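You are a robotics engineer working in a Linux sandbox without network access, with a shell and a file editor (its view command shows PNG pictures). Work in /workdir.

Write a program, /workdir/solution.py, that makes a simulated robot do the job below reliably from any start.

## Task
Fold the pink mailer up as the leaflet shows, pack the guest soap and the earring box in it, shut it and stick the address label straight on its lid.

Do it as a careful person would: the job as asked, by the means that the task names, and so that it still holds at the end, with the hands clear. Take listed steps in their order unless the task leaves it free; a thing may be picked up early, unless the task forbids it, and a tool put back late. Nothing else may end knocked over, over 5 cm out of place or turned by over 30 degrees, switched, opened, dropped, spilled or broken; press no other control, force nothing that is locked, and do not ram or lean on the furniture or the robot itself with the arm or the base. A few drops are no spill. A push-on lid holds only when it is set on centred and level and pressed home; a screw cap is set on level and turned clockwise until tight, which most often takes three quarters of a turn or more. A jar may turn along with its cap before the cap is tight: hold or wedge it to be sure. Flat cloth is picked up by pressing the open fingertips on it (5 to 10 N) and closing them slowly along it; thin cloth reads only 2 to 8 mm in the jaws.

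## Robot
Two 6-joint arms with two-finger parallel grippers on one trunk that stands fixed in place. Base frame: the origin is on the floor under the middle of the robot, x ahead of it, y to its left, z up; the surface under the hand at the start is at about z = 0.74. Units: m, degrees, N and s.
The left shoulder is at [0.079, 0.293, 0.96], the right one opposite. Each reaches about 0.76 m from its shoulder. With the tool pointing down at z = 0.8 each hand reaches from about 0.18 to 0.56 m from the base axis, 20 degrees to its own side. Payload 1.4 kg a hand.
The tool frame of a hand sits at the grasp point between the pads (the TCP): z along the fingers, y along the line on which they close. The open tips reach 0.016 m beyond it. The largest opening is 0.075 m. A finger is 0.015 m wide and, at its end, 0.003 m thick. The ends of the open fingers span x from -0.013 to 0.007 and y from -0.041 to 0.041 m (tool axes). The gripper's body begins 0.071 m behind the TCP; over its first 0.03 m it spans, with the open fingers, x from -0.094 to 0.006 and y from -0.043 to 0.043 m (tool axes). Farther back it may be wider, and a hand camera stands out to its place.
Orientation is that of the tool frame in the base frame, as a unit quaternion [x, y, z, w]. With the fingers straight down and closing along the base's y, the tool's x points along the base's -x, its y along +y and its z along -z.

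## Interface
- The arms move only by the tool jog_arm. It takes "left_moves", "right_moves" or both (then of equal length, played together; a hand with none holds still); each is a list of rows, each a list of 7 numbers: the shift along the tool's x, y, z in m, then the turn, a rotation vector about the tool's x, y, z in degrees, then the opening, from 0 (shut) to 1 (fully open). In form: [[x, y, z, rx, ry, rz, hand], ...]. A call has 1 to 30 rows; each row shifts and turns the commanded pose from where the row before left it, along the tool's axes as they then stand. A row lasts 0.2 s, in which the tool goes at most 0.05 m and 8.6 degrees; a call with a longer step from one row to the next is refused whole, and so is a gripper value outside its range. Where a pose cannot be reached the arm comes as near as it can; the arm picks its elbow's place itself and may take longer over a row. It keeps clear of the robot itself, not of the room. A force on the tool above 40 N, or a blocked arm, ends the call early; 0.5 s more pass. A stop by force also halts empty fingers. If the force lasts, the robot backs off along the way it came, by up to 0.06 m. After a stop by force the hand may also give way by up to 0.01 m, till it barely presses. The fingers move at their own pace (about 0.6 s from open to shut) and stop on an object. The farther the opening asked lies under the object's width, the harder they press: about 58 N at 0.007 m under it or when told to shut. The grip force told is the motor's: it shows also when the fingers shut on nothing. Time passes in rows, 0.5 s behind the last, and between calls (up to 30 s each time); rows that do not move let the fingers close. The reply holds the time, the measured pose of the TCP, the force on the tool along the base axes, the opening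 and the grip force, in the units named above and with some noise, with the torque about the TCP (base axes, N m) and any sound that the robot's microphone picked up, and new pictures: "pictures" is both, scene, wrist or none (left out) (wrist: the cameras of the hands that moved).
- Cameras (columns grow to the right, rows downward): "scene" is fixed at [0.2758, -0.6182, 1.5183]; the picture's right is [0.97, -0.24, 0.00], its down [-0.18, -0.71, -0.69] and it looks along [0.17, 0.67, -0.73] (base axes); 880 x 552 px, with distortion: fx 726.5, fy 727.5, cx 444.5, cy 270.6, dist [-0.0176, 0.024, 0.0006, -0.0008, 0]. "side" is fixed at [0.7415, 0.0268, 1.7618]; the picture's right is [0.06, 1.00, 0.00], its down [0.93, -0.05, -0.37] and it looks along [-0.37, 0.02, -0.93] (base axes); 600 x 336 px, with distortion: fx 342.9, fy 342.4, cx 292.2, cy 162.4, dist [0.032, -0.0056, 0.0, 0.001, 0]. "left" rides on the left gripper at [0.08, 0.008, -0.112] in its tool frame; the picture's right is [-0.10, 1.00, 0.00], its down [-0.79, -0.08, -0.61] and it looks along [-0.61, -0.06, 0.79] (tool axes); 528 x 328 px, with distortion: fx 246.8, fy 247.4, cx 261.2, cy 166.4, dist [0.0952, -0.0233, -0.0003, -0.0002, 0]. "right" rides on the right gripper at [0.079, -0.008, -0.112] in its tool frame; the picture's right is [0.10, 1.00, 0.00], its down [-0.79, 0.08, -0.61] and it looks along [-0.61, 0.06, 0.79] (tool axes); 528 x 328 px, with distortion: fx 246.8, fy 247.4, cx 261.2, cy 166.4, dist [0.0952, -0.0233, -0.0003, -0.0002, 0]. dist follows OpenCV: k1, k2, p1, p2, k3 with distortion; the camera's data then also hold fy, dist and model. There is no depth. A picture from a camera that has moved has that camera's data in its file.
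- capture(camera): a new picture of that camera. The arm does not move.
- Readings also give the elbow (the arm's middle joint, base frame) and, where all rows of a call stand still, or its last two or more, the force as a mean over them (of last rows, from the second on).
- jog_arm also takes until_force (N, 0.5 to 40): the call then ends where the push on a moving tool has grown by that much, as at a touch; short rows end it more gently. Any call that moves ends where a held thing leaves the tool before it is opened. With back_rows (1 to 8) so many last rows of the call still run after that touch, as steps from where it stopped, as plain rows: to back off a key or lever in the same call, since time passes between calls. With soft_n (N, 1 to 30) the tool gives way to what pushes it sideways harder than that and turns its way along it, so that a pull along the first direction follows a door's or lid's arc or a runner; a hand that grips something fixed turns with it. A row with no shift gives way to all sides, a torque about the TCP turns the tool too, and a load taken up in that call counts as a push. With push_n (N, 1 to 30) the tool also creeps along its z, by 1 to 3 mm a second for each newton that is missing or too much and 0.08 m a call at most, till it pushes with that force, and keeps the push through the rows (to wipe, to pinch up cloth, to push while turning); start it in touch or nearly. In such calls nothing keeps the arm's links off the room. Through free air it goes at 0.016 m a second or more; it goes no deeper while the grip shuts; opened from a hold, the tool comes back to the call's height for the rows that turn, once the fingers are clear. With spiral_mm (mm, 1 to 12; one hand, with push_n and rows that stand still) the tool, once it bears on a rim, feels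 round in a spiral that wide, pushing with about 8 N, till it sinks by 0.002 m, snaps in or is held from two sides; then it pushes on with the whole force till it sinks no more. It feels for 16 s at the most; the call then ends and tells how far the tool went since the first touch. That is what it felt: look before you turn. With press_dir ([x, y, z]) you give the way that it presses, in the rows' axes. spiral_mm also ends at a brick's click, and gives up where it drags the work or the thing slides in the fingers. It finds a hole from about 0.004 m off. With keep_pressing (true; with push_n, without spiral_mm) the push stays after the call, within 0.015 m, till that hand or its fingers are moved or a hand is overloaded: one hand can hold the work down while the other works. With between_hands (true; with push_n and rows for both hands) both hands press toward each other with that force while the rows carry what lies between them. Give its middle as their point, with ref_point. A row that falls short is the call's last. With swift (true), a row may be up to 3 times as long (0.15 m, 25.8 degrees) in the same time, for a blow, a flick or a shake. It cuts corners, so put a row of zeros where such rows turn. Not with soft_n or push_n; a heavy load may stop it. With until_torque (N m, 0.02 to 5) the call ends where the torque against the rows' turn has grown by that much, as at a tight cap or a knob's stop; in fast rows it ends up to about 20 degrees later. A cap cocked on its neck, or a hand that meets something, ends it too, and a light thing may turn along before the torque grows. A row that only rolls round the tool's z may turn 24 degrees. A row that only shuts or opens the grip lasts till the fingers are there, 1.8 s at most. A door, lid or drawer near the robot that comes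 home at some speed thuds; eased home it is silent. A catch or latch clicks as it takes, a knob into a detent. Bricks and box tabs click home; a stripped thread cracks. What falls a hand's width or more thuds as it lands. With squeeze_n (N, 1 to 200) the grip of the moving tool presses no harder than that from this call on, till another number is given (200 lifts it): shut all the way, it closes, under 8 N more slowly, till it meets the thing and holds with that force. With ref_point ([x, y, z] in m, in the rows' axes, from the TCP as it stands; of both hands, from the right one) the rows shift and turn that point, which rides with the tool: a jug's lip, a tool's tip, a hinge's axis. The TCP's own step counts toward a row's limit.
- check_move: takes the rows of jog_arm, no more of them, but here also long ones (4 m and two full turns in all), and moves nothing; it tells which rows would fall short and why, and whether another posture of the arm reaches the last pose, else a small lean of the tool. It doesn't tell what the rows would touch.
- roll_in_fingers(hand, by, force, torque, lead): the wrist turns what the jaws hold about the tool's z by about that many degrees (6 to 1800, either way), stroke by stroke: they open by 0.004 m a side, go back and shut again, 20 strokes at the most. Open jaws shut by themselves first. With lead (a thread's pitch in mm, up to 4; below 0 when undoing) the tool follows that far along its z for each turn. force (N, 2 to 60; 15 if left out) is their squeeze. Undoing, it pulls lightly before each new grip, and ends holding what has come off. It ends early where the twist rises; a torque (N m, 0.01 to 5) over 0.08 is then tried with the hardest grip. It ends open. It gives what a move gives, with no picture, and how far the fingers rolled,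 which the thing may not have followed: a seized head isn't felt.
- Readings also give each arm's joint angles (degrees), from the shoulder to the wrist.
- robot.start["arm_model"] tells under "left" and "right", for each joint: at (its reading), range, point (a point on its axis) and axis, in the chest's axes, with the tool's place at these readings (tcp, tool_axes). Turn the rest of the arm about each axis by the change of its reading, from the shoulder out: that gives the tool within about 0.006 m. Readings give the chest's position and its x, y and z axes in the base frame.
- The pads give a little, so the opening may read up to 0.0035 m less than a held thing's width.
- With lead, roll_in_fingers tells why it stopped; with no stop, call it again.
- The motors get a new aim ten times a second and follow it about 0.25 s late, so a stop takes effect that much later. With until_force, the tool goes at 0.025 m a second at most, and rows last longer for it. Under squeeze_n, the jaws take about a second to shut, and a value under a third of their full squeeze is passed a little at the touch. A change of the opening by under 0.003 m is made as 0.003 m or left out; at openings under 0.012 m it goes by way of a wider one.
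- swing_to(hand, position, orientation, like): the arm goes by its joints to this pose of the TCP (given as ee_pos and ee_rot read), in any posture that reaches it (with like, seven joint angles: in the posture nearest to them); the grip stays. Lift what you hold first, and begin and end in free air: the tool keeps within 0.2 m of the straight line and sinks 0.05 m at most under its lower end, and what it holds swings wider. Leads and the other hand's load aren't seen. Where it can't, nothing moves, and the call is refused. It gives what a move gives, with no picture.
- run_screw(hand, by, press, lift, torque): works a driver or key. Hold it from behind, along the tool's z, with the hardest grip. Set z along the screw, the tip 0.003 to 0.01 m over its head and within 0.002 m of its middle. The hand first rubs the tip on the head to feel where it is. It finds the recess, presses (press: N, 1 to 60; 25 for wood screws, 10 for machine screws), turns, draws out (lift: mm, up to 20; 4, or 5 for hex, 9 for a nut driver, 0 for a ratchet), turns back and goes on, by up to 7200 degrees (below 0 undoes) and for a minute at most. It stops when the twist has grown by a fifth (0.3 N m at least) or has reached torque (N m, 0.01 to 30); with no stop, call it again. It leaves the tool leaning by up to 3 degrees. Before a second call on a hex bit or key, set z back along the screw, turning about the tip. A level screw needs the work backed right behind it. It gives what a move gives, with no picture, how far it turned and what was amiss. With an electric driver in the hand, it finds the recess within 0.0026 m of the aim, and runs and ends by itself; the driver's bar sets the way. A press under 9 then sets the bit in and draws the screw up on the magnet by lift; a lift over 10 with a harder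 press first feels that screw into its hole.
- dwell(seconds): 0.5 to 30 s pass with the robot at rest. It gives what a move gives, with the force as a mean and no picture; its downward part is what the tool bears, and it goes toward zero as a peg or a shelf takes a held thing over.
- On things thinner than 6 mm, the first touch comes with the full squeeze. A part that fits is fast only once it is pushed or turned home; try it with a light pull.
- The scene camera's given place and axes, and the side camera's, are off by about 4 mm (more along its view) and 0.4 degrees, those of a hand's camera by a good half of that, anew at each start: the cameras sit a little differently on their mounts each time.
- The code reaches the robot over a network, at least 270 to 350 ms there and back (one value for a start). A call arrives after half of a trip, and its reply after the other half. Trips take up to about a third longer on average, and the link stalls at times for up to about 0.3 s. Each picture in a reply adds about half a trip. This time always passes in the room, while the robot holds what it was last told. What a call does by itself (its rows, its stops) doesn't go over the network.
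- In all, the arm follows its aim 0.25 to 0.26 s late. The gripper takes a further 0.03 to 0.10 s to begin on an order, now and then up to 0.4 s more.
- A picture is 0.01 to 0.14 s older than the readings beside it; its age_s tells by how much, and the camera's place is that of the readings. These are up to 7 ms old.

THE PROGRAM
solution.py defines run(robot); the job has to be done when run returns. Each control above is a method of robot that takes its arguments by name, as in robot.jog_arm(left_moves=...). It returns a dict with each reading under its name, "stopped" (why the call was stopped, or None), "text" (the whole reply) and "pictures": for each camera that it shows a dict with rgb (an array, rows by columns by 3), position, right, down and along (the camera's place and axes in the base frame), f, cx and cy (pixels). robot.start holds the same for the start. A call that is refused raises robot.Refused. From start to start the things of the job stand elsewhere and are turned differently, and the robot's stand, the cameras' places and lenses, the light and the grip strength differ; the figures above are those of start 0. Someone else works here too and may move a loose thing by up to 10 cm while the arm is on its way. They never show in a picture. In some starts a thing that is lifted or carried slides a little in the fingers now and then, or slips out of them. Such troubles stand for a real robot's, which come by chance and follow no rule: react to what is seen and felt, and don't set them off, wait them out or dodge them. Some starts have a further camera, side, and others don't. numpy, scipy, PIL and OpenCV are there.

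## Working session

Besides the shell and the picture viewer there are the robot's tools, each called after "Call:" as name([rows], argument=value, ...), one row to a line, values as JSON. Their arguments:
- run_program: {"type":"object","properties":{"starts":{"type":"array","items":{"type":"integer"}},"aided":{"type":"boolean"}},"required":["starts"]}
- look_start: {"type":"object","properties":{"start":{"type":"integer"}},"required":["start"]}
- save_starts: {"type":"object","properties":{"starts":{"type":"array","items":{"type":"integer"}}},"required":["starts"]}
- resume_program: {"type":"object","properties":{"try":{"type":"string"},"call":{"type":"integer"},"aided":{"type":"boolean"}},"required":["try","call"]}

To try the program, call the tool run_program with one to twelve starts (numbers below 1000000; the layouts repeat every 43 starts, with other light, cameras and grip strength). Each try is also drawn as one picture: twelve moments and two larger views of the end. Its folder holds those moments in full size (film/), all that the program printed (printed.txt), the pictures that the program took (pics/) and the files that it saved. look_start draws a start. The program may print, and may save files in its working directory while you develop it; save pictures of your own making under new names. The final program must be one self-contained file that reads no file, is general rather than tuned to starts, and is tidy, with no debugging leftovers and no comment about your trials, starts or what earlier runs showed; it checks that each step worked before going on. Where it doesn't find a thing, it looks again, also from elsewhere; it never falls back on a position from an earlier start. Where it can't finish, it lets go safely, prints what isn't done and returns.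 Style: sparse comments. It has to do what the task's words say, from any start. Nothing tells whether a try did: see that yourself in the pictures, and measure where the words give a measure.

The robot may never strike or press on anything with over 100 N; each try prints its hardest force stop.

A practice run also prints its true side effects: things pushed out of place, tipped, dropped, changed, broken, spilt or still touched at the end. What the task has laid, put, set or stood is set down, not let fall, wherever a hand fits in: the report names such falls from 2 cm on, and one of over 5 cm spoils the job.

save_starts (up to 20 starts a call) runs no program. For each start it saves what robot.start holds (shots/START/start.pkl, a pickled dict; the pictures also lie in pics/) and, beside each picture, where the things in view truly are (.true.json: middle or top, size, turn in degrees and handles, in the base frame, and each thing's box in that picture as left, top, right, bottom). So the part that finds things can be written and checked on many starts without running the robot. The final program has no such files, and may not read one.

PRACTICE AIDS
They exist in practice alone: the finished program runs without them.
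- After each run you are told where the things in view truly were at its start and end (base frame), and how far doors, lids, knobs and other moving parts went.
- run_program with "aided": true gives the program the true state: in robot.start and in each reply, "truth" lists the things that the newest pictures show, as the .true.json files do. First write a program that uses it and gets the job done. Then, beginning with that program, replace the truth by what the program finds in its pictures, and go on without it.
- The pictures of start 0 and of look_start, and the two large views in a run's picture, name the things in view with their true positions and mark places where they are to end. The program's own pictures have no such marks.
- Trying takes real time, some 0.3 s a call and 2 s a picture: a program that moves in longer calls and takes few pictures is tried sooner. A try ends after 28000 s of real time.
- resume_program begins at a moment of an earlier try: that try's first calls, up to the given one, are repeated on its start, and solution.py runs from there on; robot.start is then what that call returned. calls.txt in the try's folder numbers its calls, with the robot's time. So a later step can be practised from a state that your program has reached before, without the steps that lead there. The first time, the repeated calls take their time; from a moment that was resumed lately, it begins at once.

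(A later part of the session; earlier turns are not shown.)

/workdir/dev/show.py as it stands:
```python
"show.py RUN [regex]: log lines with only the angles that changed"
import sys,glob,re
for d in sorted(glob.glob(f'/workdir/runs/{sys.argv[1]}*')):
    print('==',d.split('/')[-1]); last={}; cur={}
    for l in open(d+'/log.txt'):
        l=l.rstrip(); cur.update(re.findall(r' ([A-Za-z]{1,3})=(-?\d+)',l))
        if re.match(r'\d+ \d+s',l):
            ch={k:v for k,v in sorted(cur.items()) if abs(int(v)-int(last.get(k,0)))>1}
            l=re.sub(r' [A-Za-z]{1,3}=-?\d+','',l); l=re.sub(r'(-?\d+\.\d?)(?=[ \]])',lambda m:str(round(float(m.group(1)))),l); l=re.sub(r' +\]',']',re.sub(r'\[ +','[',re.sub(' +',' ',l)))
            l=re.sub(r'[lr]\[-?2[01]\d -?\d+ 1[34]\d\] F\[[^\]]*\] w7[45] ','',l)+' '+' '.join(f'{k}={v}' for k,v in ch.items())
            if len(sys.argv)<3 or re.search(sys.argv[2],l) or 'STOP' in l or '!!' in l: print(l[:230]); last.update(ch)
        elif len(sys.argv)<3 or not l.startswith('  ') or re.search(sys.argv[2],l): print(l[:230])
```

```bash
cd /workdir && for s in 69 64 51; do python3 dev/show.py 054_start$s 'slide|clear|locate' | grep -v locate | cut -c1-190 | head -42; done
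```

```text
== 054_start69
8 24s clear:222 l[171 122 142] F[0 6 -2] w75 M(6,-11,-0) 
16 43s put:654 l[332 223 8] F[-1 -1 1] w59 M(6,-11,-0) box(331,233,9,-84,t0) !! heard: crack 
18 47s clear:222 l[170 121 142] F[0 5 -1] w75 M(6,-11,-0) 
20 52s slide:743 l[55 70 6] F[2 6 9] w0 r[-56 -64 3] F[-1 2 4] w0 M(6,-11,-0) 
21 55s slide:750 l[108 27 6] F[-3 -1 6] w0 r[-66 22 4] F[0 -5 8] w0 M(18,18,-23) 
22 56s slide:754 l[106 26 6] F[0 1 7] w0 r[-66 24 3] F[1 -7 9] w0 M(18,18,-24) 
23 58s slide:758 l[108 26 33] F[0 0 -1] w0 r[-66 22 29] F[1 1 -3] w0 M(18,18,-24) 
24 62s clear:222 l[17 208 140] F[4 -4 0] w75 r[-86 -188 138] F[4 -1 0] w75 M(7,-6,25) 
26 66s slide:743 l[12 89 6] F[0 1 12] w0 r[-14 -84 3] F[1 -1 7] w0 M(10,-8,-0) 
27 70s slide:750 l[87 50 7] F[-3 5 4] w0 r[-69 0 4] F[3 -5 10] w0 M(8,20,-23) 
28 71s slide:754 l[87 50 6] F[-3 6 4] w0 r[-71 2 4] F[3 -5 8] w0 M(8,21,-24) 
29 73s slide:754 l[86 50 6] F[-2 6 6] w0 r[-75 8 4] F[1 -3 10] w0 M(6,23,-25) 
30 75s slide:758 l[86 50 32] F[0 0 -2] w0 r[-74 9 30] F[0 0 -3] w0 M(5,24,-25) 
31 78s clear:222 l[-114 176 140] F[5 0 0] w75 r[47 -202 139] F[2 2 -1] w75 M(5,-1,38) 
33 83s slide:743 l[-14 88 5] F[-2 4 13] w0 r[9 -86 3] F[-6 0 8] w0 M(12,-2,-0) 
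34 85s slide:750 l[52 74 6] F[-9 6 10] w0 r[-33 -66 3] F[5 -4 8] w0 M(17,0,-11) 
35 87s slide:754 l[82 54 9] F[0 0 2] w0 r[-38 -63 3] F[5 -3 12] w0 M(15,1,-12) 
36 88s slide:754 l[79 57 6] F[3 -4 4] w0 r[-46 -60 3] F[3 -3 10] w0 M(10,4,-13) 
37 90s slide:758 l[79 57 32] F[-1 1 -2] w0 r[-43 -60 29] F[1 0 -2] w0 M(10,4,-13) 
38 94s clear:222 l[-137 160 140] F[5 0 0] w75 r[73 -195 139] F[4 2 0] w75 M(-2,3,32) 
40 99s slide:743 l[-30 84 5] F[0 1 10] w0 r[24 -82 3] F[-1 -2 9] w0 M(13,0,-0) 
41 101s slide:750 l[18 79 6] F[-7 3 8] w0 r[-27 -79 4] F[7 -3 7] w0 M(13,-3,-10) 
42 102s slide:754 l[46 70 9] F[-3 0 1] w0 r[-38 -77 3] F[2 -1 9] w0 M(8,-1,-12) 
43 104s slide:754 l[42 71 6] F[1 1 4] w0 r[-41 -76 3] F[4 -3 10] w0 M(5,-0,-13) 
44 106s slide:758 l[43 72 31] F[0 -1 -3] w0 r[-40 -77 30] F[1 0 -2] w0 M(5,-0,-13) 
45 110s clear:222 l[-155 141 139] F[5 0 0] w75 r[98 -183 139] F[2 2 0] w74 M(8,9,27) 
47 114s slide:743 l[-44 76 5] F[-1 1 14] w0 r[38 -77 3] F[-2 -2 11] w0 M(12,3,-0) 
48 116s slide:750 l[-5 83 5] F[-10 1 11] w0 r[7 -79 3] F[8 0 9] w0 M(16,4,-8) 
49 118s slide:754 l[34 82 8] F[-5 1 1] w0 r[-3 -80 3] F[6 -1 11] w0 M(14,4,-12) 
50 119s slide:754 l[30 82 6] F[1 0 3] w0 r[-12 -83 2] F[7 1 10] w0 M(9,3,-12) 
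51 121s slide:758 l[31 83 31] F[0 -1 -3] w0 r[-11 -82 30] F[2 0 -2] w0 M(9,3,-12) 
52 125s clear:222 l[-172 120 139] F[5 1 0] w75 r[120 -168 138] F[3 4 0] w75 M(5,8,22) 
54 129s slide:743 l[-56 68 5] F[0 0 13] w0 r[51 -70 3] F[-3 -2 9] w0 M(11,6,-0) 
55 131s slide:750 l[-16 85 6] F[-9 -1 9] w0 r[22 -78 4] F[7 2 7] w0 M(13,7,-10) 
56 133s slide:754 l[14 88 9] F[-6 0 2] w0 r[14 -80 4] F[4 2 9] w0 M(9,7,-12) 
57 134s slide:754 l[8 86 6] F[-4 0 2] w0 r[12 -81 3] F[6 3 11] w0 M(8,6,-12) 
58 136s slide:758 l[7 88 31] F[0 0 -2] w0 r[14 -79 30] F[2 1 -2] w0 M(8,6,-12) 
59 140s clear:222 l[-187 96 141] F[3 2 0] w75 r[141 -151 139] F[1 2 0] w75 M(1,7,18) 
61 144s slide:743 l[-80 38 5] F[-4 0 15] w0 r[75 -41 3] F[-1 -2 8] w0 M(10,8,-0) 
62 148s slide:750 l[-26 121 5] F[-5 -3 8] w0 r[0 -45 5] F[7 0 10] w0 M(1,36,-29) 
63 149s slide:754 l[-25 121 5] F[-5 -1 8] w0 r[-4 -45 5] F[6 -1 9] w0 M(-0,36,-29) 
== 054_start64
8 25s clear:222 l[174 124 142] F[0 5 0] w75 M(3,5,0) 
17 50s clear:222 l[170 125 139] F[1 -5 0] w75 M(3,5,0) 
25 69s put:654 l[316 232 8] F[-2 1 1] w59 M(3,5,0) box(317,241,9,-174,t0) !! heard: crack 
27 74s clear:222 l[170 124 141] F[-1 3 -1] w75 M(3,5,0) 
29 78s slide:743 l[54 70 6] F[0 7 12] w0 r[-56 -64 3] F[-4 4 7] w0 M(3,5,0) 
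30 81s slide:750 l[84 3 7] F[-1 1 6] w0 r[-87 5 4] F[0 -5 10] w0 M(-0,13,-22) 
31 83s slide:754 l[83 4 7] F[0 6 5] w0 r[-88 11 4] F[1 -4 8] w0 M(0,14,-23) 
32 84s slide:754 l[81 5 7] F[2 1 8] w0 r[-89 13 4] F[1 -2 7] w0 M(-0,15,-23) 
33 87s slide:758 l[83 4 32] F[0 0 -2] w0 r[-89 13 31] F[1 -1 -3] w0 M(-0,15,-23) 
34 90s clear:222 l[17 209 139] F[4 -4 1] w75 r[-87 -188 140] F[5 -1 1] w74 M(-1,8,27) 
43 112s clear:222 l[111 181 141] F[3 -4 -1] w75 r[-163 -129 140] F[-3 0 -1] w74 M(1,5,0) 
45 117s slide:743 l[12 87 6] F[-1 2 12] w0 r[-16 -83 4] F[-1 0 5] w0 M(1,5,0) 
46 121s slide:750 l[64 73 8] F[-1 2 0] w0 r[-102 36 5] F[2 -5 9] w0 M(-31,78,-20) 
47 122s slide:754 l[59 78 6] F[0 0 4] w0 r[-104 39 4] F[2 -4 10] w0 M(-32,80,-21) 
48 125s slide:758 l[60 78 33] F[0 0 -2] w0 r[-102 37 34] F[3 -1 -2] w0 M(-33,80,-21) 
49 128s clear:222 l[-112 175 141] F[2 0 0] w74 r[46 -204 139] F[2 3 0] w75 M(-20,1,44) 
51 133s slide:743 l[-10 88 5] F[-2 2 14] w0 r[3 -86 4] F[0 0 9] w0 M(-2,5,0) 
52 136s slide:750 l[43 61 6] F[-7 6 11] w0 r[-63 -63 5] F[5 -2 7] w0 M(1,-3,-12) 
53 137s slide:754 l[75 37 10] F[-3 3 1] w0 r[-70 -58 5] F[2 -3 6] w0 M(-2,-0,-14) 
54 139s slide:754 l[67 47 6] F[-3 3 2] w0 r[-73 -56 5] F[-2 -1 8] w0 M(-5,1,-15) 
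55 141s slide:758 l[68 46 32] F[0 -1 -2] w0 r[-72 -56 32] F[1 0 -2] w0 M(-5,1,-15) 
56 144s clear:222 l[-134 159 141] F[3 0 -1] w75 r[72 -192 141] F[3 3 -1] w75 M(-2,3,36) 
58 150s slide:743 l[-26 82 5] F[-4 4 17] w0 r[21 -84 4] F[-2 -1 7] w0 M(-3,4,0) 
59 152s slide:750 l[30 77 6] F[-8 3 11] w0 r[-39 -75 5] F[6 -1 5] w0 M(-4,4,-10) 
60 154s slide:754 l[34 75 6] F[-7 3 6] w0 r[-41 -75 5] F[5 -1 7] w0 M(-4,4,-10) 
61 156s slide:758 l[34 75 32] F[2 -1 -2] w0 r[-40 -73 32] F[1 0 -3] w0 M(-5,4,-11) 
62 159s clear:222 l[-152 140 140] F[4 2 0] w75 r[97 -184 142] F[2 3 0] w75 M(-4,2,32) 
64 164s slide:743 l[-41 77 5] F[-2 2 17] w0 r[34 -79 4] F[-4 -2 6] w0 M(-4,3,0) 
65 166s slide:750 l[11 80 6] F[-8 1 8] w0 r[-18 -82 4] F[7 -1 6] w0 M(4,3,-9) 
66 168s slide:754 l[30 79 7] F[-4 0 1] w0 r[-22 -80 5] F[4 -1 9] w0 M(4,3,-11) 
67 170s slide:754 l[38 79 6] F[-1 0 2] w0 r[-28 -80 5] F[2 -1 6] w0 M(0,4,-11) 
68 172s slide:758 l[40 79 31] F[2 0 -2] w0 r[-27 -80 33] F[0 0 -3] w0 M(-1,4,-11) 
69 175s clear:222 l[-171 119 139] F[4 1 0] w75 r[119 -170 141] F[1 3 0] w75 M(-2,4,29) 
71 180s slide:743 l[-52 68 5] F[-4 2 16] w0 r[46 -74 4] F[-3 -4 6] w0 M(-4,3,0) 
72 183s slide:750 l[-14 78 6] F[-9 -1 9] w0 r[-2 -86 5] F[6 0 6] w0 M(3,3,-9) 
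73 184s slide:754 l[22 83 9] F[-2 -1 1] w0 r[-9 -85 5] F[3 -1 7] w0 M(1,3,-11) 
74 186s slide:754 l[18 84 6] F[2 1 1] w0 r[-13 -85 5] F[3 -1 5] w0 M(-2,3,-11) 
75 188s slide:758 l[20 85 31] F[0 0 -2] w0 r[-12 -84 34] F[2 1 -3] w0 M(-2,3,-11) 
76 191s clear:222 l[-182 95 141] F[1 1 -1] w75 r[141 -151 141] F[0 4 1] w75 M(-1,5,26) 
78 196s slide:743 l[-77 41 4] F[-6 1 19] w0 r[70 -46 4] F[0 -1 7] w0 M(-5,2,0) 
79 199s slide:750 l[1 82 6] F[-10 -2 14] w0 r[3 -76 6] F[1 -5 4] w0 M(16,8,-24) 
== 054_start51
8 23s clear:222 r[-181 108 141] F[0 2 0] w75 M(-7,-17,0) 
17 46s clear:222 r[-181 108 142] F[0 0 0] w75 M(-7,-17,0) 
19 50s slide:743 l[63 -58 4] F[2 1 10] w0 r[-61 65 5] F[-2 3 19] w0 M(-7,-17,0) 
20 53s slide:750 l[77 -19 5] F[-1 -2 7] w0 r[-88 -42 6] F[-1 3 1] w0 M(-9,-20,15) 
21 55s slide:754 l[78 -17 4] F[-2 -4 11] w0 r[-88 -36 4] F[-1 -3 3] w0 M(-9,-19,15) 
22 56s slide:754 l[79 -16 4] F[-1 -2 9] w0 r[-87 -32 4] F[0 -1 5] w0 M(-8,-18,15) 
23 58s slide:758 l[78 -17 33] F[0 0 -3] w0 r[-88 -32 33] F[1 0 -3] w0 M(-8,-18,15) 
24 62s clear:222 l[112 -176 141] F[1 1 -1] w75 r[-46 203 139] F[-2 -2 0] w75 M(0,7,-31) 
26 66s slide:743 l[46 -74 4] F[1 0 8] w0 r[-42 78 5] F[0 4 19] w0 M(-11,-15,0) 
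27 69s slide:750 l[82 -27 5] F[-2 -4 7] w0 r[-74 23 4] F[3 7 10] w0 M(-11,-27,17) 
28 70s slide:754 l[86 -17 5] F[-2 -3 8] w0 r[-87 -12 9] F[-1 -1 1] w0 M(-10,-25,20) 
29 72s slide:754 l[87 -15 5] F[-2 -3 8] w0 r[-82 -2 6] F[0 -1 1] w0 M(-10,-24,20) 
30 74s slide:758 l[86 -16 32] F[0 -1 -2] w0 r[-83 -1 33] F[1 -1 -3] w0 M(-10,-24,20) 
31 77s clear:222 l[61 -198 141] F[-1 0 0] w75 r[7 206 140] F[-3 -1 0] w75 M(-24,-3,-27) 
33 82s slide:743 l[10 -86 4] F[1 -1 7] w0 r[-5 88 5] F[1 4 18] w0 M(-15,-10,0) 
34 84s slide:750 l[73 -38 5] F[-4 -4 7] w0 r[-64 47 4] F[5 6 7] w0 M(-21,-16,17) 
35 86s slide:754 l[83 -28 5] F[0 -3 7] w0 r[-86 21 8] F[0 -1 1] w0 M(-15,-12,20) 
36 87s slide:754 l[85 -27 5] F[-3 -1 8] w0 r[-80 30 5] F[-1 -2 3] w0 M(-13,-11,20) 
37 89s slide:758 l[84 -27 34] F[0 0 -2] w0 r[-80 29 33] F[-1 -1 -2] w0 M(-13,-11,20) 
38 92s clear:222 l[-47 -202 140] F[-2 4 0] w75 r[112 174 141] F[-4 1 0] w75 M(-22,7,-36) 
40 97s slide:743 l[-17 -86 4] F[5 -1 7] w0 r[22 86 4] F[2 5 23] w0 M(-18,-4,0) 
41 100s slide:750 l[50 -62 5] F[-6 -4 6] w0 r[-36 72 4] F[7 5 10] w0 M(-25,-7,12) 
42 101s slide:754 l[61 -57 5] F[-4 -1 5] w0 r[-72 51 9] F[3 2 1] w0 M(-22,-5,14) 
43 102s slide:754 l[65 -56 5] F[-3 -1 8] w0 r[-64 59 4] F[2 1 2] w0 M(-18,-4,15) 
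44 105s slide:758 l[63 -56 32] F[-1 0 -3] w0 r[-65 58 32] F[-1 -1 -2] w0 M(-18,-4,15) 
45 108s clear:222 l[-96 -184 143] F[-1 4 0] w75 r[151 139 139] F[-4 1 1] w75 M(-19,12,-37) 
47 113s slide:743 l[-33 -81 4] F[0 -1 5] w0 r[39 80 4] F[2 1 16] w0 M(-18,1,0) 
48 115s slide:750 l[35 -76 5] F[-5 0 6] w0 r[-36 77 7] F[5 2 1] w0 M(-21,3,11) 
49 116s slide:754 l[37 -76 5] F[-3 -3 5] w0 r[-33 78 4] F[-2 -2 5] w0 M(-20,4,11) 
50 118s slide:758 l[34 -76 34] F[0 1 -2] w0 r[-32 77 32] F[-1 0 -2] w0 M(-20,4,11) 
51 122s clear:222 l[-121 -170 141] F[-1 4 0] w75 r[170 118 141] F[-3 2 1] w75 M(-17,18,-33) 
53 126s slide:743 l[-42 -77 4] F[1 -2 6] w0 r[47 75 4] F[3 4 19] w0 M(-18,4,0) 
54 129s slide:750 l[6 -86 5] F[-6 1 6] w0 r[15 81 4] F[6 -1 11] w0 M(-26,2,8) 
55 130s slide:754 l[19 -86 5] F[-3 0 5] w0 r[-21 79 7] F[3 1 2] w0 M(-23,1,10) 
56 132s slide:754 l[23 -86 5] F[0 -1 7] w0 r[-18 81 5] F[-2 -1 1] w0 M(-20,0,11) 
57 134s slide:758 l[22 -85 34] F[-1 0 -3] w0 r[-18 82 33] F[-1 -1 -3] w0 M(-20,0,11) 
58 137s clear:222 l[-120 -169 141] F[-1 3 1] w75 r[168 118 141] F[-2 1 0] w75 M(-21,16,-22) 
60 142s slide:743 l[-52 -71 4] F[0 -1 7] w0 r[59 66 4] F[5 3 17] w0 M(-17,7,0) 
61 143s slide:750 l[-8 -82 5] F[-6 1 6] w0 r[38 80 4] F[9 -1 11] w0 M(-19,10,8) 
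62 145s slide:754 l[4 -85 5] F[-2 -1 6] w0 r[-2 86 7] F[3 0 2] w0 M(-20,9,11) 
63 146s slide:754 l[3 -85 5] F[-1 0 8] w0 r[5 87 5] F[3 0 1] w0 M(-19,8,11) 
```

```bash
cd /workdir; python3 dev/show.py 054_start46 'slide' | cut -c1-150 | head -50
```

```text
== 054_start46
24 60s put:654 l[147 356 9] F[-4 1 2] w59 M(10,-3,1) box(142,367,9,124,t0) !! heard: crack 
28 69s slide:743 l[8 87 5] F[-2 3 9] w0 r[-13 -85 5] F[5 -1 10] w0 M(10,-3,1) 
29 74s slide:750 l[38 78 7] F[-2 3 1] w0 r[-118 22 6] F[4 -3 8] w0 M(-25,48,-27) 
30 75s slide:754 l[37 79 6] F[2 -1 5] w0 r[-121 25 5] F[2 -4 8] w0 M(-25,50,-28) 
31 76s slide:754 l[35 81 6] F[1 -1 6] w0 r[-122 26 5] F[0 -4 9] w0 M(-26,50,-28) 
32 79s slide:758 l[36 80 32] F[0 0 -3] w0 r[-122 25 31] F[1 -1 -2] w0 M(-27,51,-28) 
35 87s slide:743 l[-26 83 5] F[-3 1 12] w0 r[19 -84 4] F[4 1 11] w0 M(10,2,1) 
36 89s slide:750 l[23 70 6] F[-7 2 9] w0 r[-46 -75 5] F[7 -2 8] w0 M(11,-3,-14) 
37 91s slide:754 l[54 60 8] F[2 0 1] w0 r[-56 -70 5] F[6 -1 10] w0 M(6,-0,-16) 
38 92s slide:754 l[51 64 6] F[0 0 2] w0 r[-62 -69 5] F[3 -2 9] w0 M(2,1,-17) 
39 94s slide:758 l[53 64 32] F[2 0 -2] w0 r[-60 -70 30] F[0 -1 -2] w0 M(2,1,-17) 
42 102s slide:743 l[-43 75 5] F[-1 1 13] w0 r[38 -78 4] F[-3 -5 10] w0 M(9,5,1) 
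43 104s slide:750 l[-9 82 6] F[-5 0 9] w0 r[-11 -83 5] F[7 0 9] w0 M(10,4,-10) 
44 106s slide:754 l[26 81 9] F[-5 -1 2] w0 r[-22 -82 5] F[5 0 11] w0 M(5,5,-13) 
45 107s slide:754 l[20 81 7] F[-1 1 1] w0 r[-28 -83 5] F[5 2 11] w0 M(-1,5,-13) 
46 110s slide:758 l[21 82 32] F[0 0 -2] w0 r[-27 -82 30] F[0 0 -2] w0 M(-1,5,-13) 
49 118s slide:743 l[-56 66 5] F[-2 0 14] w0 r[51 -70 4] F[-2 -6 10] w0 M(7,7,1) 
50 120s slide:750 l[-40 80 6] F[-4 -2 10] w0 r[15 -79 5] F[8 3 8] w0 M(5,9,-8) 
51 121s slide:754 l[-33 82 6] F[-4 0 10] w0 r[4 -82 5] F[6 2 9] w0 M(4,9,-12) 
52 122s slide:754 l[-29 83 6] F[-7 -2 10] w0 r[1 -83 5] F[6 2 11] w0 M(5,9,-13) 
53 125s slide:758 l[-27 84 34] F[1 0 -2] w0 r[1 -82 31] F[0 0 -2] w0 M(4,8,-14) 
56 133s slide:743 l[-80 34 5] F[-5 -2 16] w0 r[77 -38 4] F[-1 -7 8] w0 M(5,9,1) 
57 136s slide:750 l[-46 76 6] F[-4 -2 6] w0 r[-2 -82 5] F[6 3 10] w0 M(-15,6,-25) 
58 137s slide:754 l[-44 75 6] F[-4 0 7] w0 r[-9 -86 5] F[5 0 12] w0 M(-18,5,-27) 
59 139s slide:758 l[-43 77 34] F[0 0 -3] w0 r[-10 -85 31] F[0 0 -3] w0 M(-21,3,-29) 
62 147s slide:743 l[-85 12 5] F[-1 -1 16] w0 r[85 -18 4] F[0 0 14] w0 M(1,10,1) 
63 149s slide:750 l[-78 32 6] F[-3 -6 10] w0 r[75 -38 5] F[3 6 10] w0 M(0,11,-7) 
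64 150s slide:754 l[-58 67 8] F[-2 -3 1] w0 r[68 -48 5] F[4 3 8] w0 M(-3,9,-11) 
65 152s slide:754 l[-60 64 7] F[1 3 1] w0 r[66 -50 5] F[3 6 12] w0 M(-5,8,-11) 
66 154s slide:758 l[-60 67 32] F[1 0 -2] w0 r[67 -49 29] F[0 0 -3] w0 M(-5,8,-11) 
## arranged for [385. 130.] -90 [384.6 135. ] -81
TROUBLE the front wall did not come up ['fold_front:333']
TROUBLE a pose is out of reach ['square:413', 'haul:405', 'to:67', 'joints_for:335']
TROUBLE a pose is out of reach ['square:413', 'haul:405', 'to:67', 'joints_for:335']
TROUBLE square failed: a pose is out of reach ['make_creases:824', 'keep_square:811', 'until:804']
TROUBLE a pose is out of reach ['square:413', 'haul:405', 'to:67', 'joints_for:335']
TROUBLE a pose is out of reach ['square:413', 'haul:405', 'to:67', 'joints_for:335']
 is out of reach

During handling of the above exception, another exception occurred:

Traceback (most recent call last):
core.Trouble: square failed: a pose is out of reach

wall 1512
```

```bash
cd /workdir && grep -n -A32 "def bring" dev/job_ctx14.py | head -60; python3 dev/show.py 043 'bring|slide|drag' | cut -c1-150 | head -50;  python3 dev/show.py 041 'bring|slide|drag' | cut -c1-150 | head -50
```

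```text
592:    def bring(self, goal, span=88, height=CARD, row=0):
593-        for _ in range(6):
594-            turn = wrap(yaw_of(goal) - yaw_of(self.M))
595-            shift = goal[:3, 3] - self.M[:3, 3]
596-            if abs(turn) < 6 and np.linalg.norm(shift[:2]) < 20:
597-                return
598-            parts = max(1, np.ceil(abs(turn) / 68))
599-            count = int(max(abs(turn) / parts / 5, np.linalg.norm(shift) / 12, 2))
600-            self.slide([pose(self.M[:3, 3] + s * shift, rot(Z * s * turn / parts) @ self.M[:3, :3])
601-                        for s in np.arange(1, count + 1) / count], span, height, row)
602-            self.clear()
603-
604-
605-    def label_poses(self, F, R, height):
606-        p = vec(-31 * np.sign(R[0, 0]), -20, height + 3)
607-        return [placed(F, p + d, R) for d in (0 * Z, -35 * R[:, 2] * (1, 1, 0), vec(0, -15, 50))]
608-
609-    def label_plan(self, label):
610-        """Tool axes that reach the label's free edge, and a place for the mailer where they reach its lid."""
611-        grips = [(pitch, turn, side) for pitch in (15, 22, 30, 38, 46) for turn in (0, 15, -15, 30, -30) for side in (1, -1)]
612-        places = [(x, y, turn) for x in (420, 460, 500) for y in (-25, -70, 20) for turn in range(-60, 76, 15)]
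613-        for pitch, turn, side in sorted(grips, key=lambda g: g[0] + 0.4 * abs(g[1])):
614-            grip = lambda pitch: rot(-X * pitch) @ rot(Z * turn) @ facing(Y, side * X)
615-            take, lay = grip(pitch), grip(max(pitch, 23))
616-            if self.reaches("right", *self.label_poses(label, take, FEEDER), room=10):
617-                for x, y, turn in sorted(places, key=lambda p: p[0] + abs(p[1] + 25) + 2 * abs(p[2])):
618-                    M = flat_pose(x, y, turn - 90)
619-                    poses, pin = self.label_poses(M @ pose(20 * X), lay, LID), placed(M, (-8, 22, LID), LABEL_PIN)
620-                    if self.reaches("right", *poses, room=20) and self.reaches("left", pin, pose(Z * 40) @ pin) \
621-                            and min(self.apart(pin, T) for T in poses[:2]) > 30:
622-                        return take, lay, M
623-        raise Unreachable("the label is out of reach")
624-
== 043_start0
5 18s slide:509 l[-86 14 5] F[-4 -2 10] w0 r[82 -19 6] F[0 -3 11] w0 M(-1,0,-0) 
6 20s slide:516 l[-157 71 4] F[3 -3 7] w0 r[-17 -19 6] F[4 -1 10] w0 M(-66,20,-14) 
7 23s slide:524 l[-155 71 34] F[0 0 -3] w0 r[-15 -18 33] F[0 1 -3] w0 M(-67,20,-14) 
9 30s slide:509 l[-86 1 4] F[-1 -1 10] w0 r[85 -7 6] F[3 -4 12] w0 M(-1,0,-0) 
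10 31s slide:516 l[-107 15 4] F[3 -2 7] w0 r[60 -16 6] F[3 0 8] w0 M(-15,3,-5) 
11 34s slide:524 l[-107 14 33] F[1 -1 -2] w0 r[60 -13 33] F[0 0 -2] w0 M(-15,3,-5) 
80 261s roll_side:384 l[-89 -5 17] F[1 -1 2] w8 M(1,-2,1) STOP row 4 (left hand): the held thing left the tool; the commanded p B=91 F=77 L=-2 LBE=90 
wall 1619
== 043_start1
5 18s slide:509 l[-86 -10 4] F[0 -1 11] w0 r[90 1 5] F[4 -2 31] w0 M(7,2,-3) 
6 20s slide:516 l[-155 48 3] F[2 -5 5] w0 r[46 37 9] F[9 -11 30] w0 M(-29,37,-5) 
7 22s slide:520 l[-154 48 3] F[0 -2 8] w0 r[46 38 9] F[9 -10 28] w0 M(-29,37,-5) 
8 23s slide:520 l[-155 47 3] F[1 0 8] w0 r[41 43 10] F[11 -13 28] w0 M(-32,39,-4) 
9 26s slide:524 l[-156 47 31] F[1 2 -3] w0 r[40 42 33] F[-1 1 -3] w0 M(-34,40,-4) 
11 34s slide:509 l[-85 -11 3] F[-2 -5 12] w0 r[88 3 8] F[4 -1 29] w0 M(9,5,-3) 
12 36s slide:516 l[-111 4 3] F[2 -4 11] w0 r[66 30 10] F[8 -9 20] w0 M(-9,22,-0) 
13 37s slide:520 l[-111 4 3] F[1 0 10] w0 r[64 31 11] F[8 -8 18] w0 M(-10,23,-0) 
14 38s slide:520 l[-115 7 3] F[-1 -5 10] w0 r[22 82 21] F[-2 0 1] w0 M(-15,31,3) 
15 41s slide:524 l[-114 6 32] F[1 1 -3] w0 r[22 84 35] F[0 0 -2] w0 M(-15,31,3) 
22 62s fold_back_ear:254 l[-55 76 4] F[-2 -2 7] w0 r[100 63 10] F[4 -3 1] w26 M(-10,3,-5) STOP row 6 (right hand): the force on the tool passed its li
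TROUBLE fold_back_ear stopped in row 6 (right hand): the force on the tool passed its limit at 40 N (the readings are from after the stop); the comman
73 229s crease_side:305 r[236 -26 61] F[-1 1 3] w0 M(10,7,-3,t23) !! right hand out of reac: row 13 (row 13: the arm would meet the robot's body; shor
TROUBLE crease_side row 13 (row 13: the arm would meet the robot's body; short by 0.012 m and 0.0 degrees) ['crease_side:305', 'run:162', 'play:560']
79 245s crease_side:305 r[237 -27 61] F[0 0 3] w0 M(10,7,-3,t23) !! right hand out of reac: row 13 (row 13: the arm would meet the robot's body; short
TROUBLE crease_side row 13 (row 13: the arm would meet the robot's body; short by 0.012 m and 0.0 degrees) ['crease_side:305', 'run:162', 'play:560']
85 260s crease_side:305 r[237 -27 61] F[0 1 3] w0 M(10,7,-3,t23) !! right hand out of reac: row 13 (row 13: the arm would meet the robot's body; short
TROUBLE crease_side row 13 (row 13: the arm would meet the robot's body; short by 0.012 m and 0.0 degrees) ['crease_side:305', 'run:162', 'play:560']
END gave up crease_side
wall 1404
== 043_start13
5 17s slide:509 l[-83 -20 5] F[0 -2 7] w0 r[87 14 6] F[2 0 15] w0 M(10,-12,-2) 
6 19s slide:516 l[-46 -3 7] F[-2 -3 5] w0 r[93 96 7] F[1 -6 5] w0 M(26,14,9) 
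7 21s slide:520 l[-45 -2 7] F[-2 -5 7] w0 r[93 94 7] F[0 -2 7] w0 M(26,14,9) 
8 22s slide:520 l[-44 12 8] F[0 -2 3] w0 r[94 92 7] F[-2 2 8] w0 M(26,14,9) 
9 25s slide:524 l[-44 12 34] F[0 0 -2] w0 r[94 92 34] F[0 1 -3] w0 M(26,14,9) 
11 32s slide:509 l[-85 -12 5] F[-2 -4 12] w0 r[87 3 6] F[5 -4 16] w0 M(8,-15,-2) 
12 34s slide:516 l[-72 -10 6] F[-5 -5 10] w0 r[94 42 7] F[1 -5 6] w0 M(17,-4,4) 
13 35s slide:520 l[-71 -9 6] F[-6 -6 9] w0 r[94 41 7] F[0 -1 6] w0 M(17,-4,4) 
14 37s slide:524 l[-73 -9 34] F[1 -1 -2] w0 r[93 41 34] F[0 0 -2] w0 M(17,-4,4) 
TROUBLE fold_front the front wall did not come up ['fold_front:290']
TROUBLE fold_front the front wall did not come up ['fold_front:290']
TROUBLE fold_front the front wall did not come up ['fold_front:290']
END gave up fold_front
wall 1037
== 043_start18
5 18s slide:509 l[-86 -9 6] F[-2 -2 17] w0 r[86 3 4] F[1 -2 7] w0 M(-10,-1,2) 
6 19s slide:516 l[-112 17 6] F[2 -6 10] w0 r[57 48 3] F[6 -7 11] w0 M(-32,24,7) 
7 21s slide:520 l[-115 20 6] F[0 -6 10] w0 r[40 68 6] F[2 -2 2] w0 M(-35,28,7) 
8 22s slide:520 l[-114 19 6] F[1 -6 10] w0 r[42 66 4] F[1 0 2] w0 M(-35,28,7) 
== 041_start0
5 18s slide:490 l[-87 14 4] F[-2 -1 9] w0 r[83 -19 5] F[0 -4 10] w0 M(-2,-1,-1) 
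6 20s slide:497 l[-99 81 4] F[-2 -5 7] w0 r[46 -12 5] F[4 -1 7] w0 M(-22,20,-12) 
7 22s slide:505 l[-99 80 33] F[3 1 -3] w0 r[48 -11 33] F[0 1 -3] w0 M(-22,20,-12) 
9 29s slide:490 l[-87 5 4] F[-1 -1 7] w0 r[85 -11 5] F[2 -4 12] w0 M(-2,-1,-1) 
10 31s slide:497 l[-94 29 4] F[-2 -7 8] w0 r[75 -11 5] F[5 0 9] w0 M(-7,3,-3) 
11 32s slide:501 l[-94 30 4] F[0 -4 8] w0 r[74 -11 5] F[7 -2 12] w0 M(-7,3,-3) 
12 34s slide:505 l[-93 28 31] F[1 1 -3] w0 r[76 -9 32] F[0 3 -2] w0 M(-7,3,-3) 
14 42s slide:490 l[-89 2 4] F[-3 -3 11] w0 r[86 -8 5] F[1 -4 10] w0 M(-2,-1,-1) 
15 43s slide:497 l[-91 10 4] F[-3 -9 12] w0 r[83 -10 4] F[6 2 10] w0 M(-2,-1,-1) 
16 45s slide:501 l[-90 20 4] F[0 -2 10] w0 r[82 -10 4] F[7 -2 11] w0 M(-2,-0,-1) 
17 46s slide:501 l[-75 50 9] F[1 0 1] w0 r[78 -11 5] F[5 0 13] w0 M(-5,0,-2) 
18 48s slide:505 l[-76 51 31] F[0 0 -2] w0 r[78 -11 34] F[-1 3 -2] w0 M(-9,-0,-3) 
41 114s catch:201 r[189 20 16] F[-2 -1 3] w75 M(-2,-1,-1) label(224,110,71,17,t0) STOP row 11 (right hand): the force on the tool passed its limit at 
TROUBLE lift_side stopped in row 11 (right hand): the force on the tool passed its limit at 40 N (the readings are from after the stop); the commanded
END gave up lift_side
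wall 733
== 041_start1
3 9s calibrate:141 l[-125 -109 106] F[1 3 0] w75 r[153 -48 105] F[-2 6 0] w75 M(-4,-4,-3) !! right hand out of reac: row 11 (row 11: the arm would mee
Traceback (most recent call last):
core.Blocked: row 11 (row 11: the arm would meet the robot's body; short by 0.006 m and 4.0 degrees)

wall 33
== 041_start13
5 17s slide:490 l[-84 -20 6] F[0 -2 9] w0 r[88 14 6] F[4 -1 18] w0 M(10,-12,-2) 
6 20s slide:497 l[-12 22 7] F[-4 -4 11] w0 r[133 119 7] F[-1 -6 6] w0 M(54,35,12) 
7 21s slide:501 l[-11 23 7] F[-5 -3 12] w0 r[133 118 7] F[-4 2 9] w0 M(54,35,12) 
8 24s slide:505 l[-14 23 32] F[0 0 -2] w0 r[134 117 34] F[0 -1 -3] w0 M(54,35,12) 
10 31s slide:490 l[-87 -8 6] F[-3 -4 15] w0 r[87 2 6] F[3 -4 14] w0 M(8,-16,-2) 
11 32s slide:497 l[-62 -2 7] F[-6 -4 10] w0 r[110 34 7] F[0 -6 5] w0 M(26,-4,2) 
12 34s slide:501 l[-62 -1 7] F[-5 -1 12] w0 r[109 33 7] F[-2 3 6] w0 M(27,-4,2) 
13 36s slide:505 l[-62 -2 34] F[0 0 -2] w0 r[108 33 34] F[0 -1 -2] w0 M(27,-4,2) 
TROUBLE fold_front the front wall did not come up ['fold_front:282']
TROUBLE fold_front the front wall did not come up ['fold_front:282']
65 201s fold_front:285 l[-34 1 35] F[-1 -1 7] w25 r[28 23 8] F[0 4 7] w0 M(10,-16,-2) STOP row 6 (left hand): the force on the tool passed its limit a
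TROUBLE fold_front stopped in row 6 (left hand): the force on the tool passed its limit at 53 N (the readings are from after the stop); the commanded 
wall 1850
== 041_start18
5 17s slide:490 l[-86 -9 6] F[-3 -2 17] w0 r[87 3 4] F[2 -4 8] w0 M(-10,-1,2) 
6 19s slide:497 l[-92 40 7] F[-1 -1 7] w0 r[77 62 3] F[4 -7 10] w0 M(-15,33,9) 
7 21s slide:501 l[-91 41 7] F[-3 -2 10] w0 r[72 73 4] F[0 -1 2] w0 M(-15,34,9) 
8 22s slide:501 l[-89 29 6] F[-1 0 14] w0 r[67 80 4] F[1 -1 2] w0 M(-15,34,9) 
9 25s slide:505 l[-89 29 32] F[-1 1 -1] w0 r[69 82 31] F[0 -1 -2] w0 M(-15,34,9) 
TROUBLE fold_front the front wall did not come up ['fold_front:282']
59 180s fold_front:285 l[-33 4 34] F[-1 -2 10] w27 r[27 25 4] F[2 -2 4] w0 M(-12,0,2) STOP row 6 (left hand): the force on the tool passed its limit a
TROUBLE fold_front stopped in row 6 (left hand): the force on the tool passed its limit at 54 N (the readings are from after the stop); the commanded 
wall 1327
== 041_start20
5 18s slide:490 l[-86 2 4] F[-1 0 9] w0 r[85 -4 6] F[1 0 9] w0 M(8,3,-1) 
6 20s slide:497 l[-11 -18 4] F[-5 -2 12] w0 r[154 -41 5] F[-5 3 8] w0 M(62,-17,-3) 
```

```bash
cd /workdir && python3 dev/show.py 054_start76 'front|##' | cut -c1-190 | head -70; python3 dev/show.py 054_start43 'front|##' | cut -c1-190 | head -40
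```

```text
== 054_start76
24 62s put:654 l[-312 -160 8] F[2 -3 1] w59 M(1,-3,-0) box(-312,-171,9,88,t0) !! heard: crack 
## arranged for [400.  10.] -90 [422.2   4.7] -98
58 157s fold_front:316 r[23 86 6] F[2 3 18] w0 M(-0,2,-0,t26) B=26 LBE=93 RBE=90
60 162s fold_front:321 l[-37 -35 29] F[-2 -2 2] w75 M(-0,-3,-0,t26) 
61 166s fold_front:324 r[29 19 4] F[5 -1 26] w0 M(-1,-8,-0) F=48
64 170s fold_front:330 l[-37 -12 57] F[-1 -6 2] w30 r[31 21 3] F[2 4 24] w0 M(-1,-0,-2) F=117
66 172s fold_front:336 l[-37 7 27] F[0 -4 14] w24 r[32 20 3] F[2 4 24] w0 M(-0,-3,-0) B=24 F=159 LFE=-67 RFE=-67
67 175s press_front:344 l[-35 3 24] F[-1 0 13] w24 r[37 -6 23] F[3 -3 4] w0 M(-0,-3,-0) F=162 LFE=-75 RFE=-75
68 177s press_front:347 l[-38 4 14] F[-2 -6 27] w24 r[40 -6 13] F[4 1 26] w0 M(-0,-3,-0) F=167 LFE=-79 RFE=-79
69 181s press_front:349 l[-36 4 24] F[0 -3 16] w24 r[37 15 4] F[2 -1 25] w0 M(-0,-3,-0) F=161
73 192s fold_front_ear:372 r[48 14 3] F[3 -2 25] w0 M(-0,-5,2) F=96 LFE=-44 RFE=-44
75 200s fold_front_ear:382 l[-92 -56 26] F[-14 4 10] w4 M(11,3,-0) F=94 LFE=6
76 201s fold_front_ear:382 l[-92 -56 26] F[-15 4 10] w4 M(11,3,-0) 
77 204s fold_front_ear:385 l[-112 -45 83] F[1 0 -2] w45 M(9,8,-3) F=96
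80 213s fold_front_ear:372 r[47 15 3] F[2 -3 26] w0 M(-0,-2,2) 
82 221s fold_front_ear:382 l[-94 -61 26] F[-16 4 11] w4 M(7,-2,2) LFE=8
83 222s fold_front_ear:382 l[-94 -61 26] F[-16 3 10] w4 M(8,-2,2) 
84 225s fold_front_ear:385 l[-112 -44 84] F[1 1 -3] w45 M(5,5,-2) LFE=5
87 234s fold_front_ear:372 r[46 14 2] F[3 -3 27] w0 M(0,-4,2) 
89 242s fold_front_ear:382 l[-93 -54 27] F[-18 3 12] w4 M(10,2,-0) LFE=14
90 243s fold_front_ear:382 l[-93 -54 27] F[-18 2 11] w4 M(10,2,-0) 
91 246s fold_front_ear:385 l[-110 -45 83] F[0 0 -3] w45 M(7,6,-2) LFE=5
TROUBLE fold front ear failed: it did not take ['make_creases:826', 'until:804']
104 272s fold_front_ear:372 r[48 14 2] F[2 -3 28] w0 M(-3,2,3) RBE=92
106 279s fold_front_ear:382 l[-99 -59 24] F[-17 4 15] w5 M(5,1,-0) F=94 LFE=12
107 283s fold_front_ear:385 l[-112 -45 84] F[-1 -1 -3] w44 M(4,6,-3) B=22 F=96 LFE=5
110 292s fold_front_ear:372 r[48 14 2] F[2 -3 27] w0 M(-2,1,3) 
112 300s fold_front_ear:382 l[-56 -52 30] F[-2 -1 1] w4 M(-0,2,-3) 
113 303s fold_front_ear:385 l[-111 -44 84] F[0 -1 -2] w45 M(-1,7,-5) 
116 312s fold_front_ear:372 r[48 14 3] F[3 -3 27] w0 M(-2,1,3) 
118 320s fold_front_ear:382 l[-58 -53 30] F[-1 1 1] w4 M(8,-1,-0) F=102
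119 321s fold_front_ear:382 l[-58 -53 30] F[0 0 -1] w4 M(8,-1,-0) 
120 324s fold_front_ear:385 l[-111 -44 84] F[0 0 -4] w45 M(5,6,-4) F=96
", line 804, in until
core.Trouble: fold front ear failed: it did not take

During handling of the above exception, another exception occurred:

Traceback (most recent call last):
core.Trouble: fold front ear failed: it did not take

wall 1472
== 054_start43
## arranged for [390.  50.] -90 [387.9  27.2] -82
49 139s fold_front:316 r[24 86 6] F[2 -1 14] w0 M(-1,4,-1,t24) B=24 LBE=92 RBE=90
51 144s fold_front:321 l[-37 -37 27] F[-2 -4 2] w75 M(-1,-1,-1,t24) 
52 148s fold_front:324 r[28 20 4] F[3 -1 22] w0 M(-2,-6,-2) F=46
55 152s fold_front:330 l[-41 -16 53] F[-3 -7 4] w30 r[29 28 3] F[2 2 20] w0 M(-5,9,-6) F=101
57 155s fold_front:336 l[-37 0 26] F[-2 -9 24] w24 r[32 21 2] F[2 2 21] w0 M(-1,0,-2) F=155 LFE=-52 RFE=-52
58 158s press_front:344 l[-37 -2 21] F[1 -2 17] w24 r[38 -6 25] F[1 0 3] w0 M(-1,0,-2) F=162 LFE=-76 RFE=-76
59 160s press_front:347 l[-38 -3 11] F[-5 -8 36] w24 r[42 -6 12] F[4 1 27] w0 M(-1,0,-2) F=167 LFE=-79 RFE=-79
60 164s press_front:349 l[-33 1 27] F[-1 0 4] w24 r[35 17 8] F[0 0 3] w0 M(-1,1,-2) F=157 LFE=-67 RFE=-67
68 178s fold_front_ear:372 r[48 14 4] F[1 -1 23] w0 M(-4,4,2) F=96 LFE=-43 RFE=-43
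70 186s fold_front_ear:382 l[-91 -50 27] F[-17 2 8] w5 M(13,6,-2) B=22 LFE=9
71 188s fold_front_ear:382 l[-91 -50 27] F[-17 1 9] w5 M(13,6,-2) 
72 191s fold_front_ear:385 l[-112 -44 83] F[2 0 -3] w45 M(12,8,-4) LFE=6
75 200s fold_front_ear:372 l[-199 -61 141] F[-1 -4 0] w75 r[47 16 4] F[2 -3 22] w0 M(1,-3,0) 
77 209s fold_front_ear:382 l[-56 -41 29] F[1 2 0] w7 M(3,6,-3) F=88 LFE=172
78 210s fold_front_ear:382 l[-56 -42 29] F[0 1 1] w7 M(3,6,-3) 
79 214s fold_front_ear:385 l[-111 -44 81] F[1 1 -2] w45 M(3,6,-3) F=81 LFE=97
82 223s fold_front_ear:372 l[-46 15 3] F[0 -1 24] w0 M(-1,-4,-2) LFE=94
84 231s fold_front_ear:382 r[56 -48 30] F[1 3 4] w7 M(-0,-1,0) F=89 RFE=172
85 235s fold_front_ear:385 r[111 -50 80] F[0 0 -3] w52 M(-0,-1,0) F=81 RFE=94
## creased [391.8  44.2] -90
144 374s stroke_side:487 l[-90 11 20] F[-2 2 12] w11 M(2,-4,0,t1) !! heard: click B=86 L=-3 LBE=90 LFE=90 LI=101 LT=80 LW=90 RBE=82 RW=14
155 404s stroke_side:487 r[88 22 25] F[1 -2 16] w9 M(-4,-2,-1) !! heard: click B=90 F=88 RBE=90 RFE=90 RI=100 RT=81 RW=90
## walls [402.   12.3] -93
TROUBLE a pose is out of reach ['pack:85', 'pack:680', 'take:642', 'to:67']
197 491s put:654 l[30 7 13] F[-2 -3 1] w58 M(0,-1,-1) box(31,-3,12,-91,t0) !! heard: crack L=-1 LT=78 RI=98
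## packed [403.1  11.3] -93
## flaps [404.   15.3] -94
wall 3272
```

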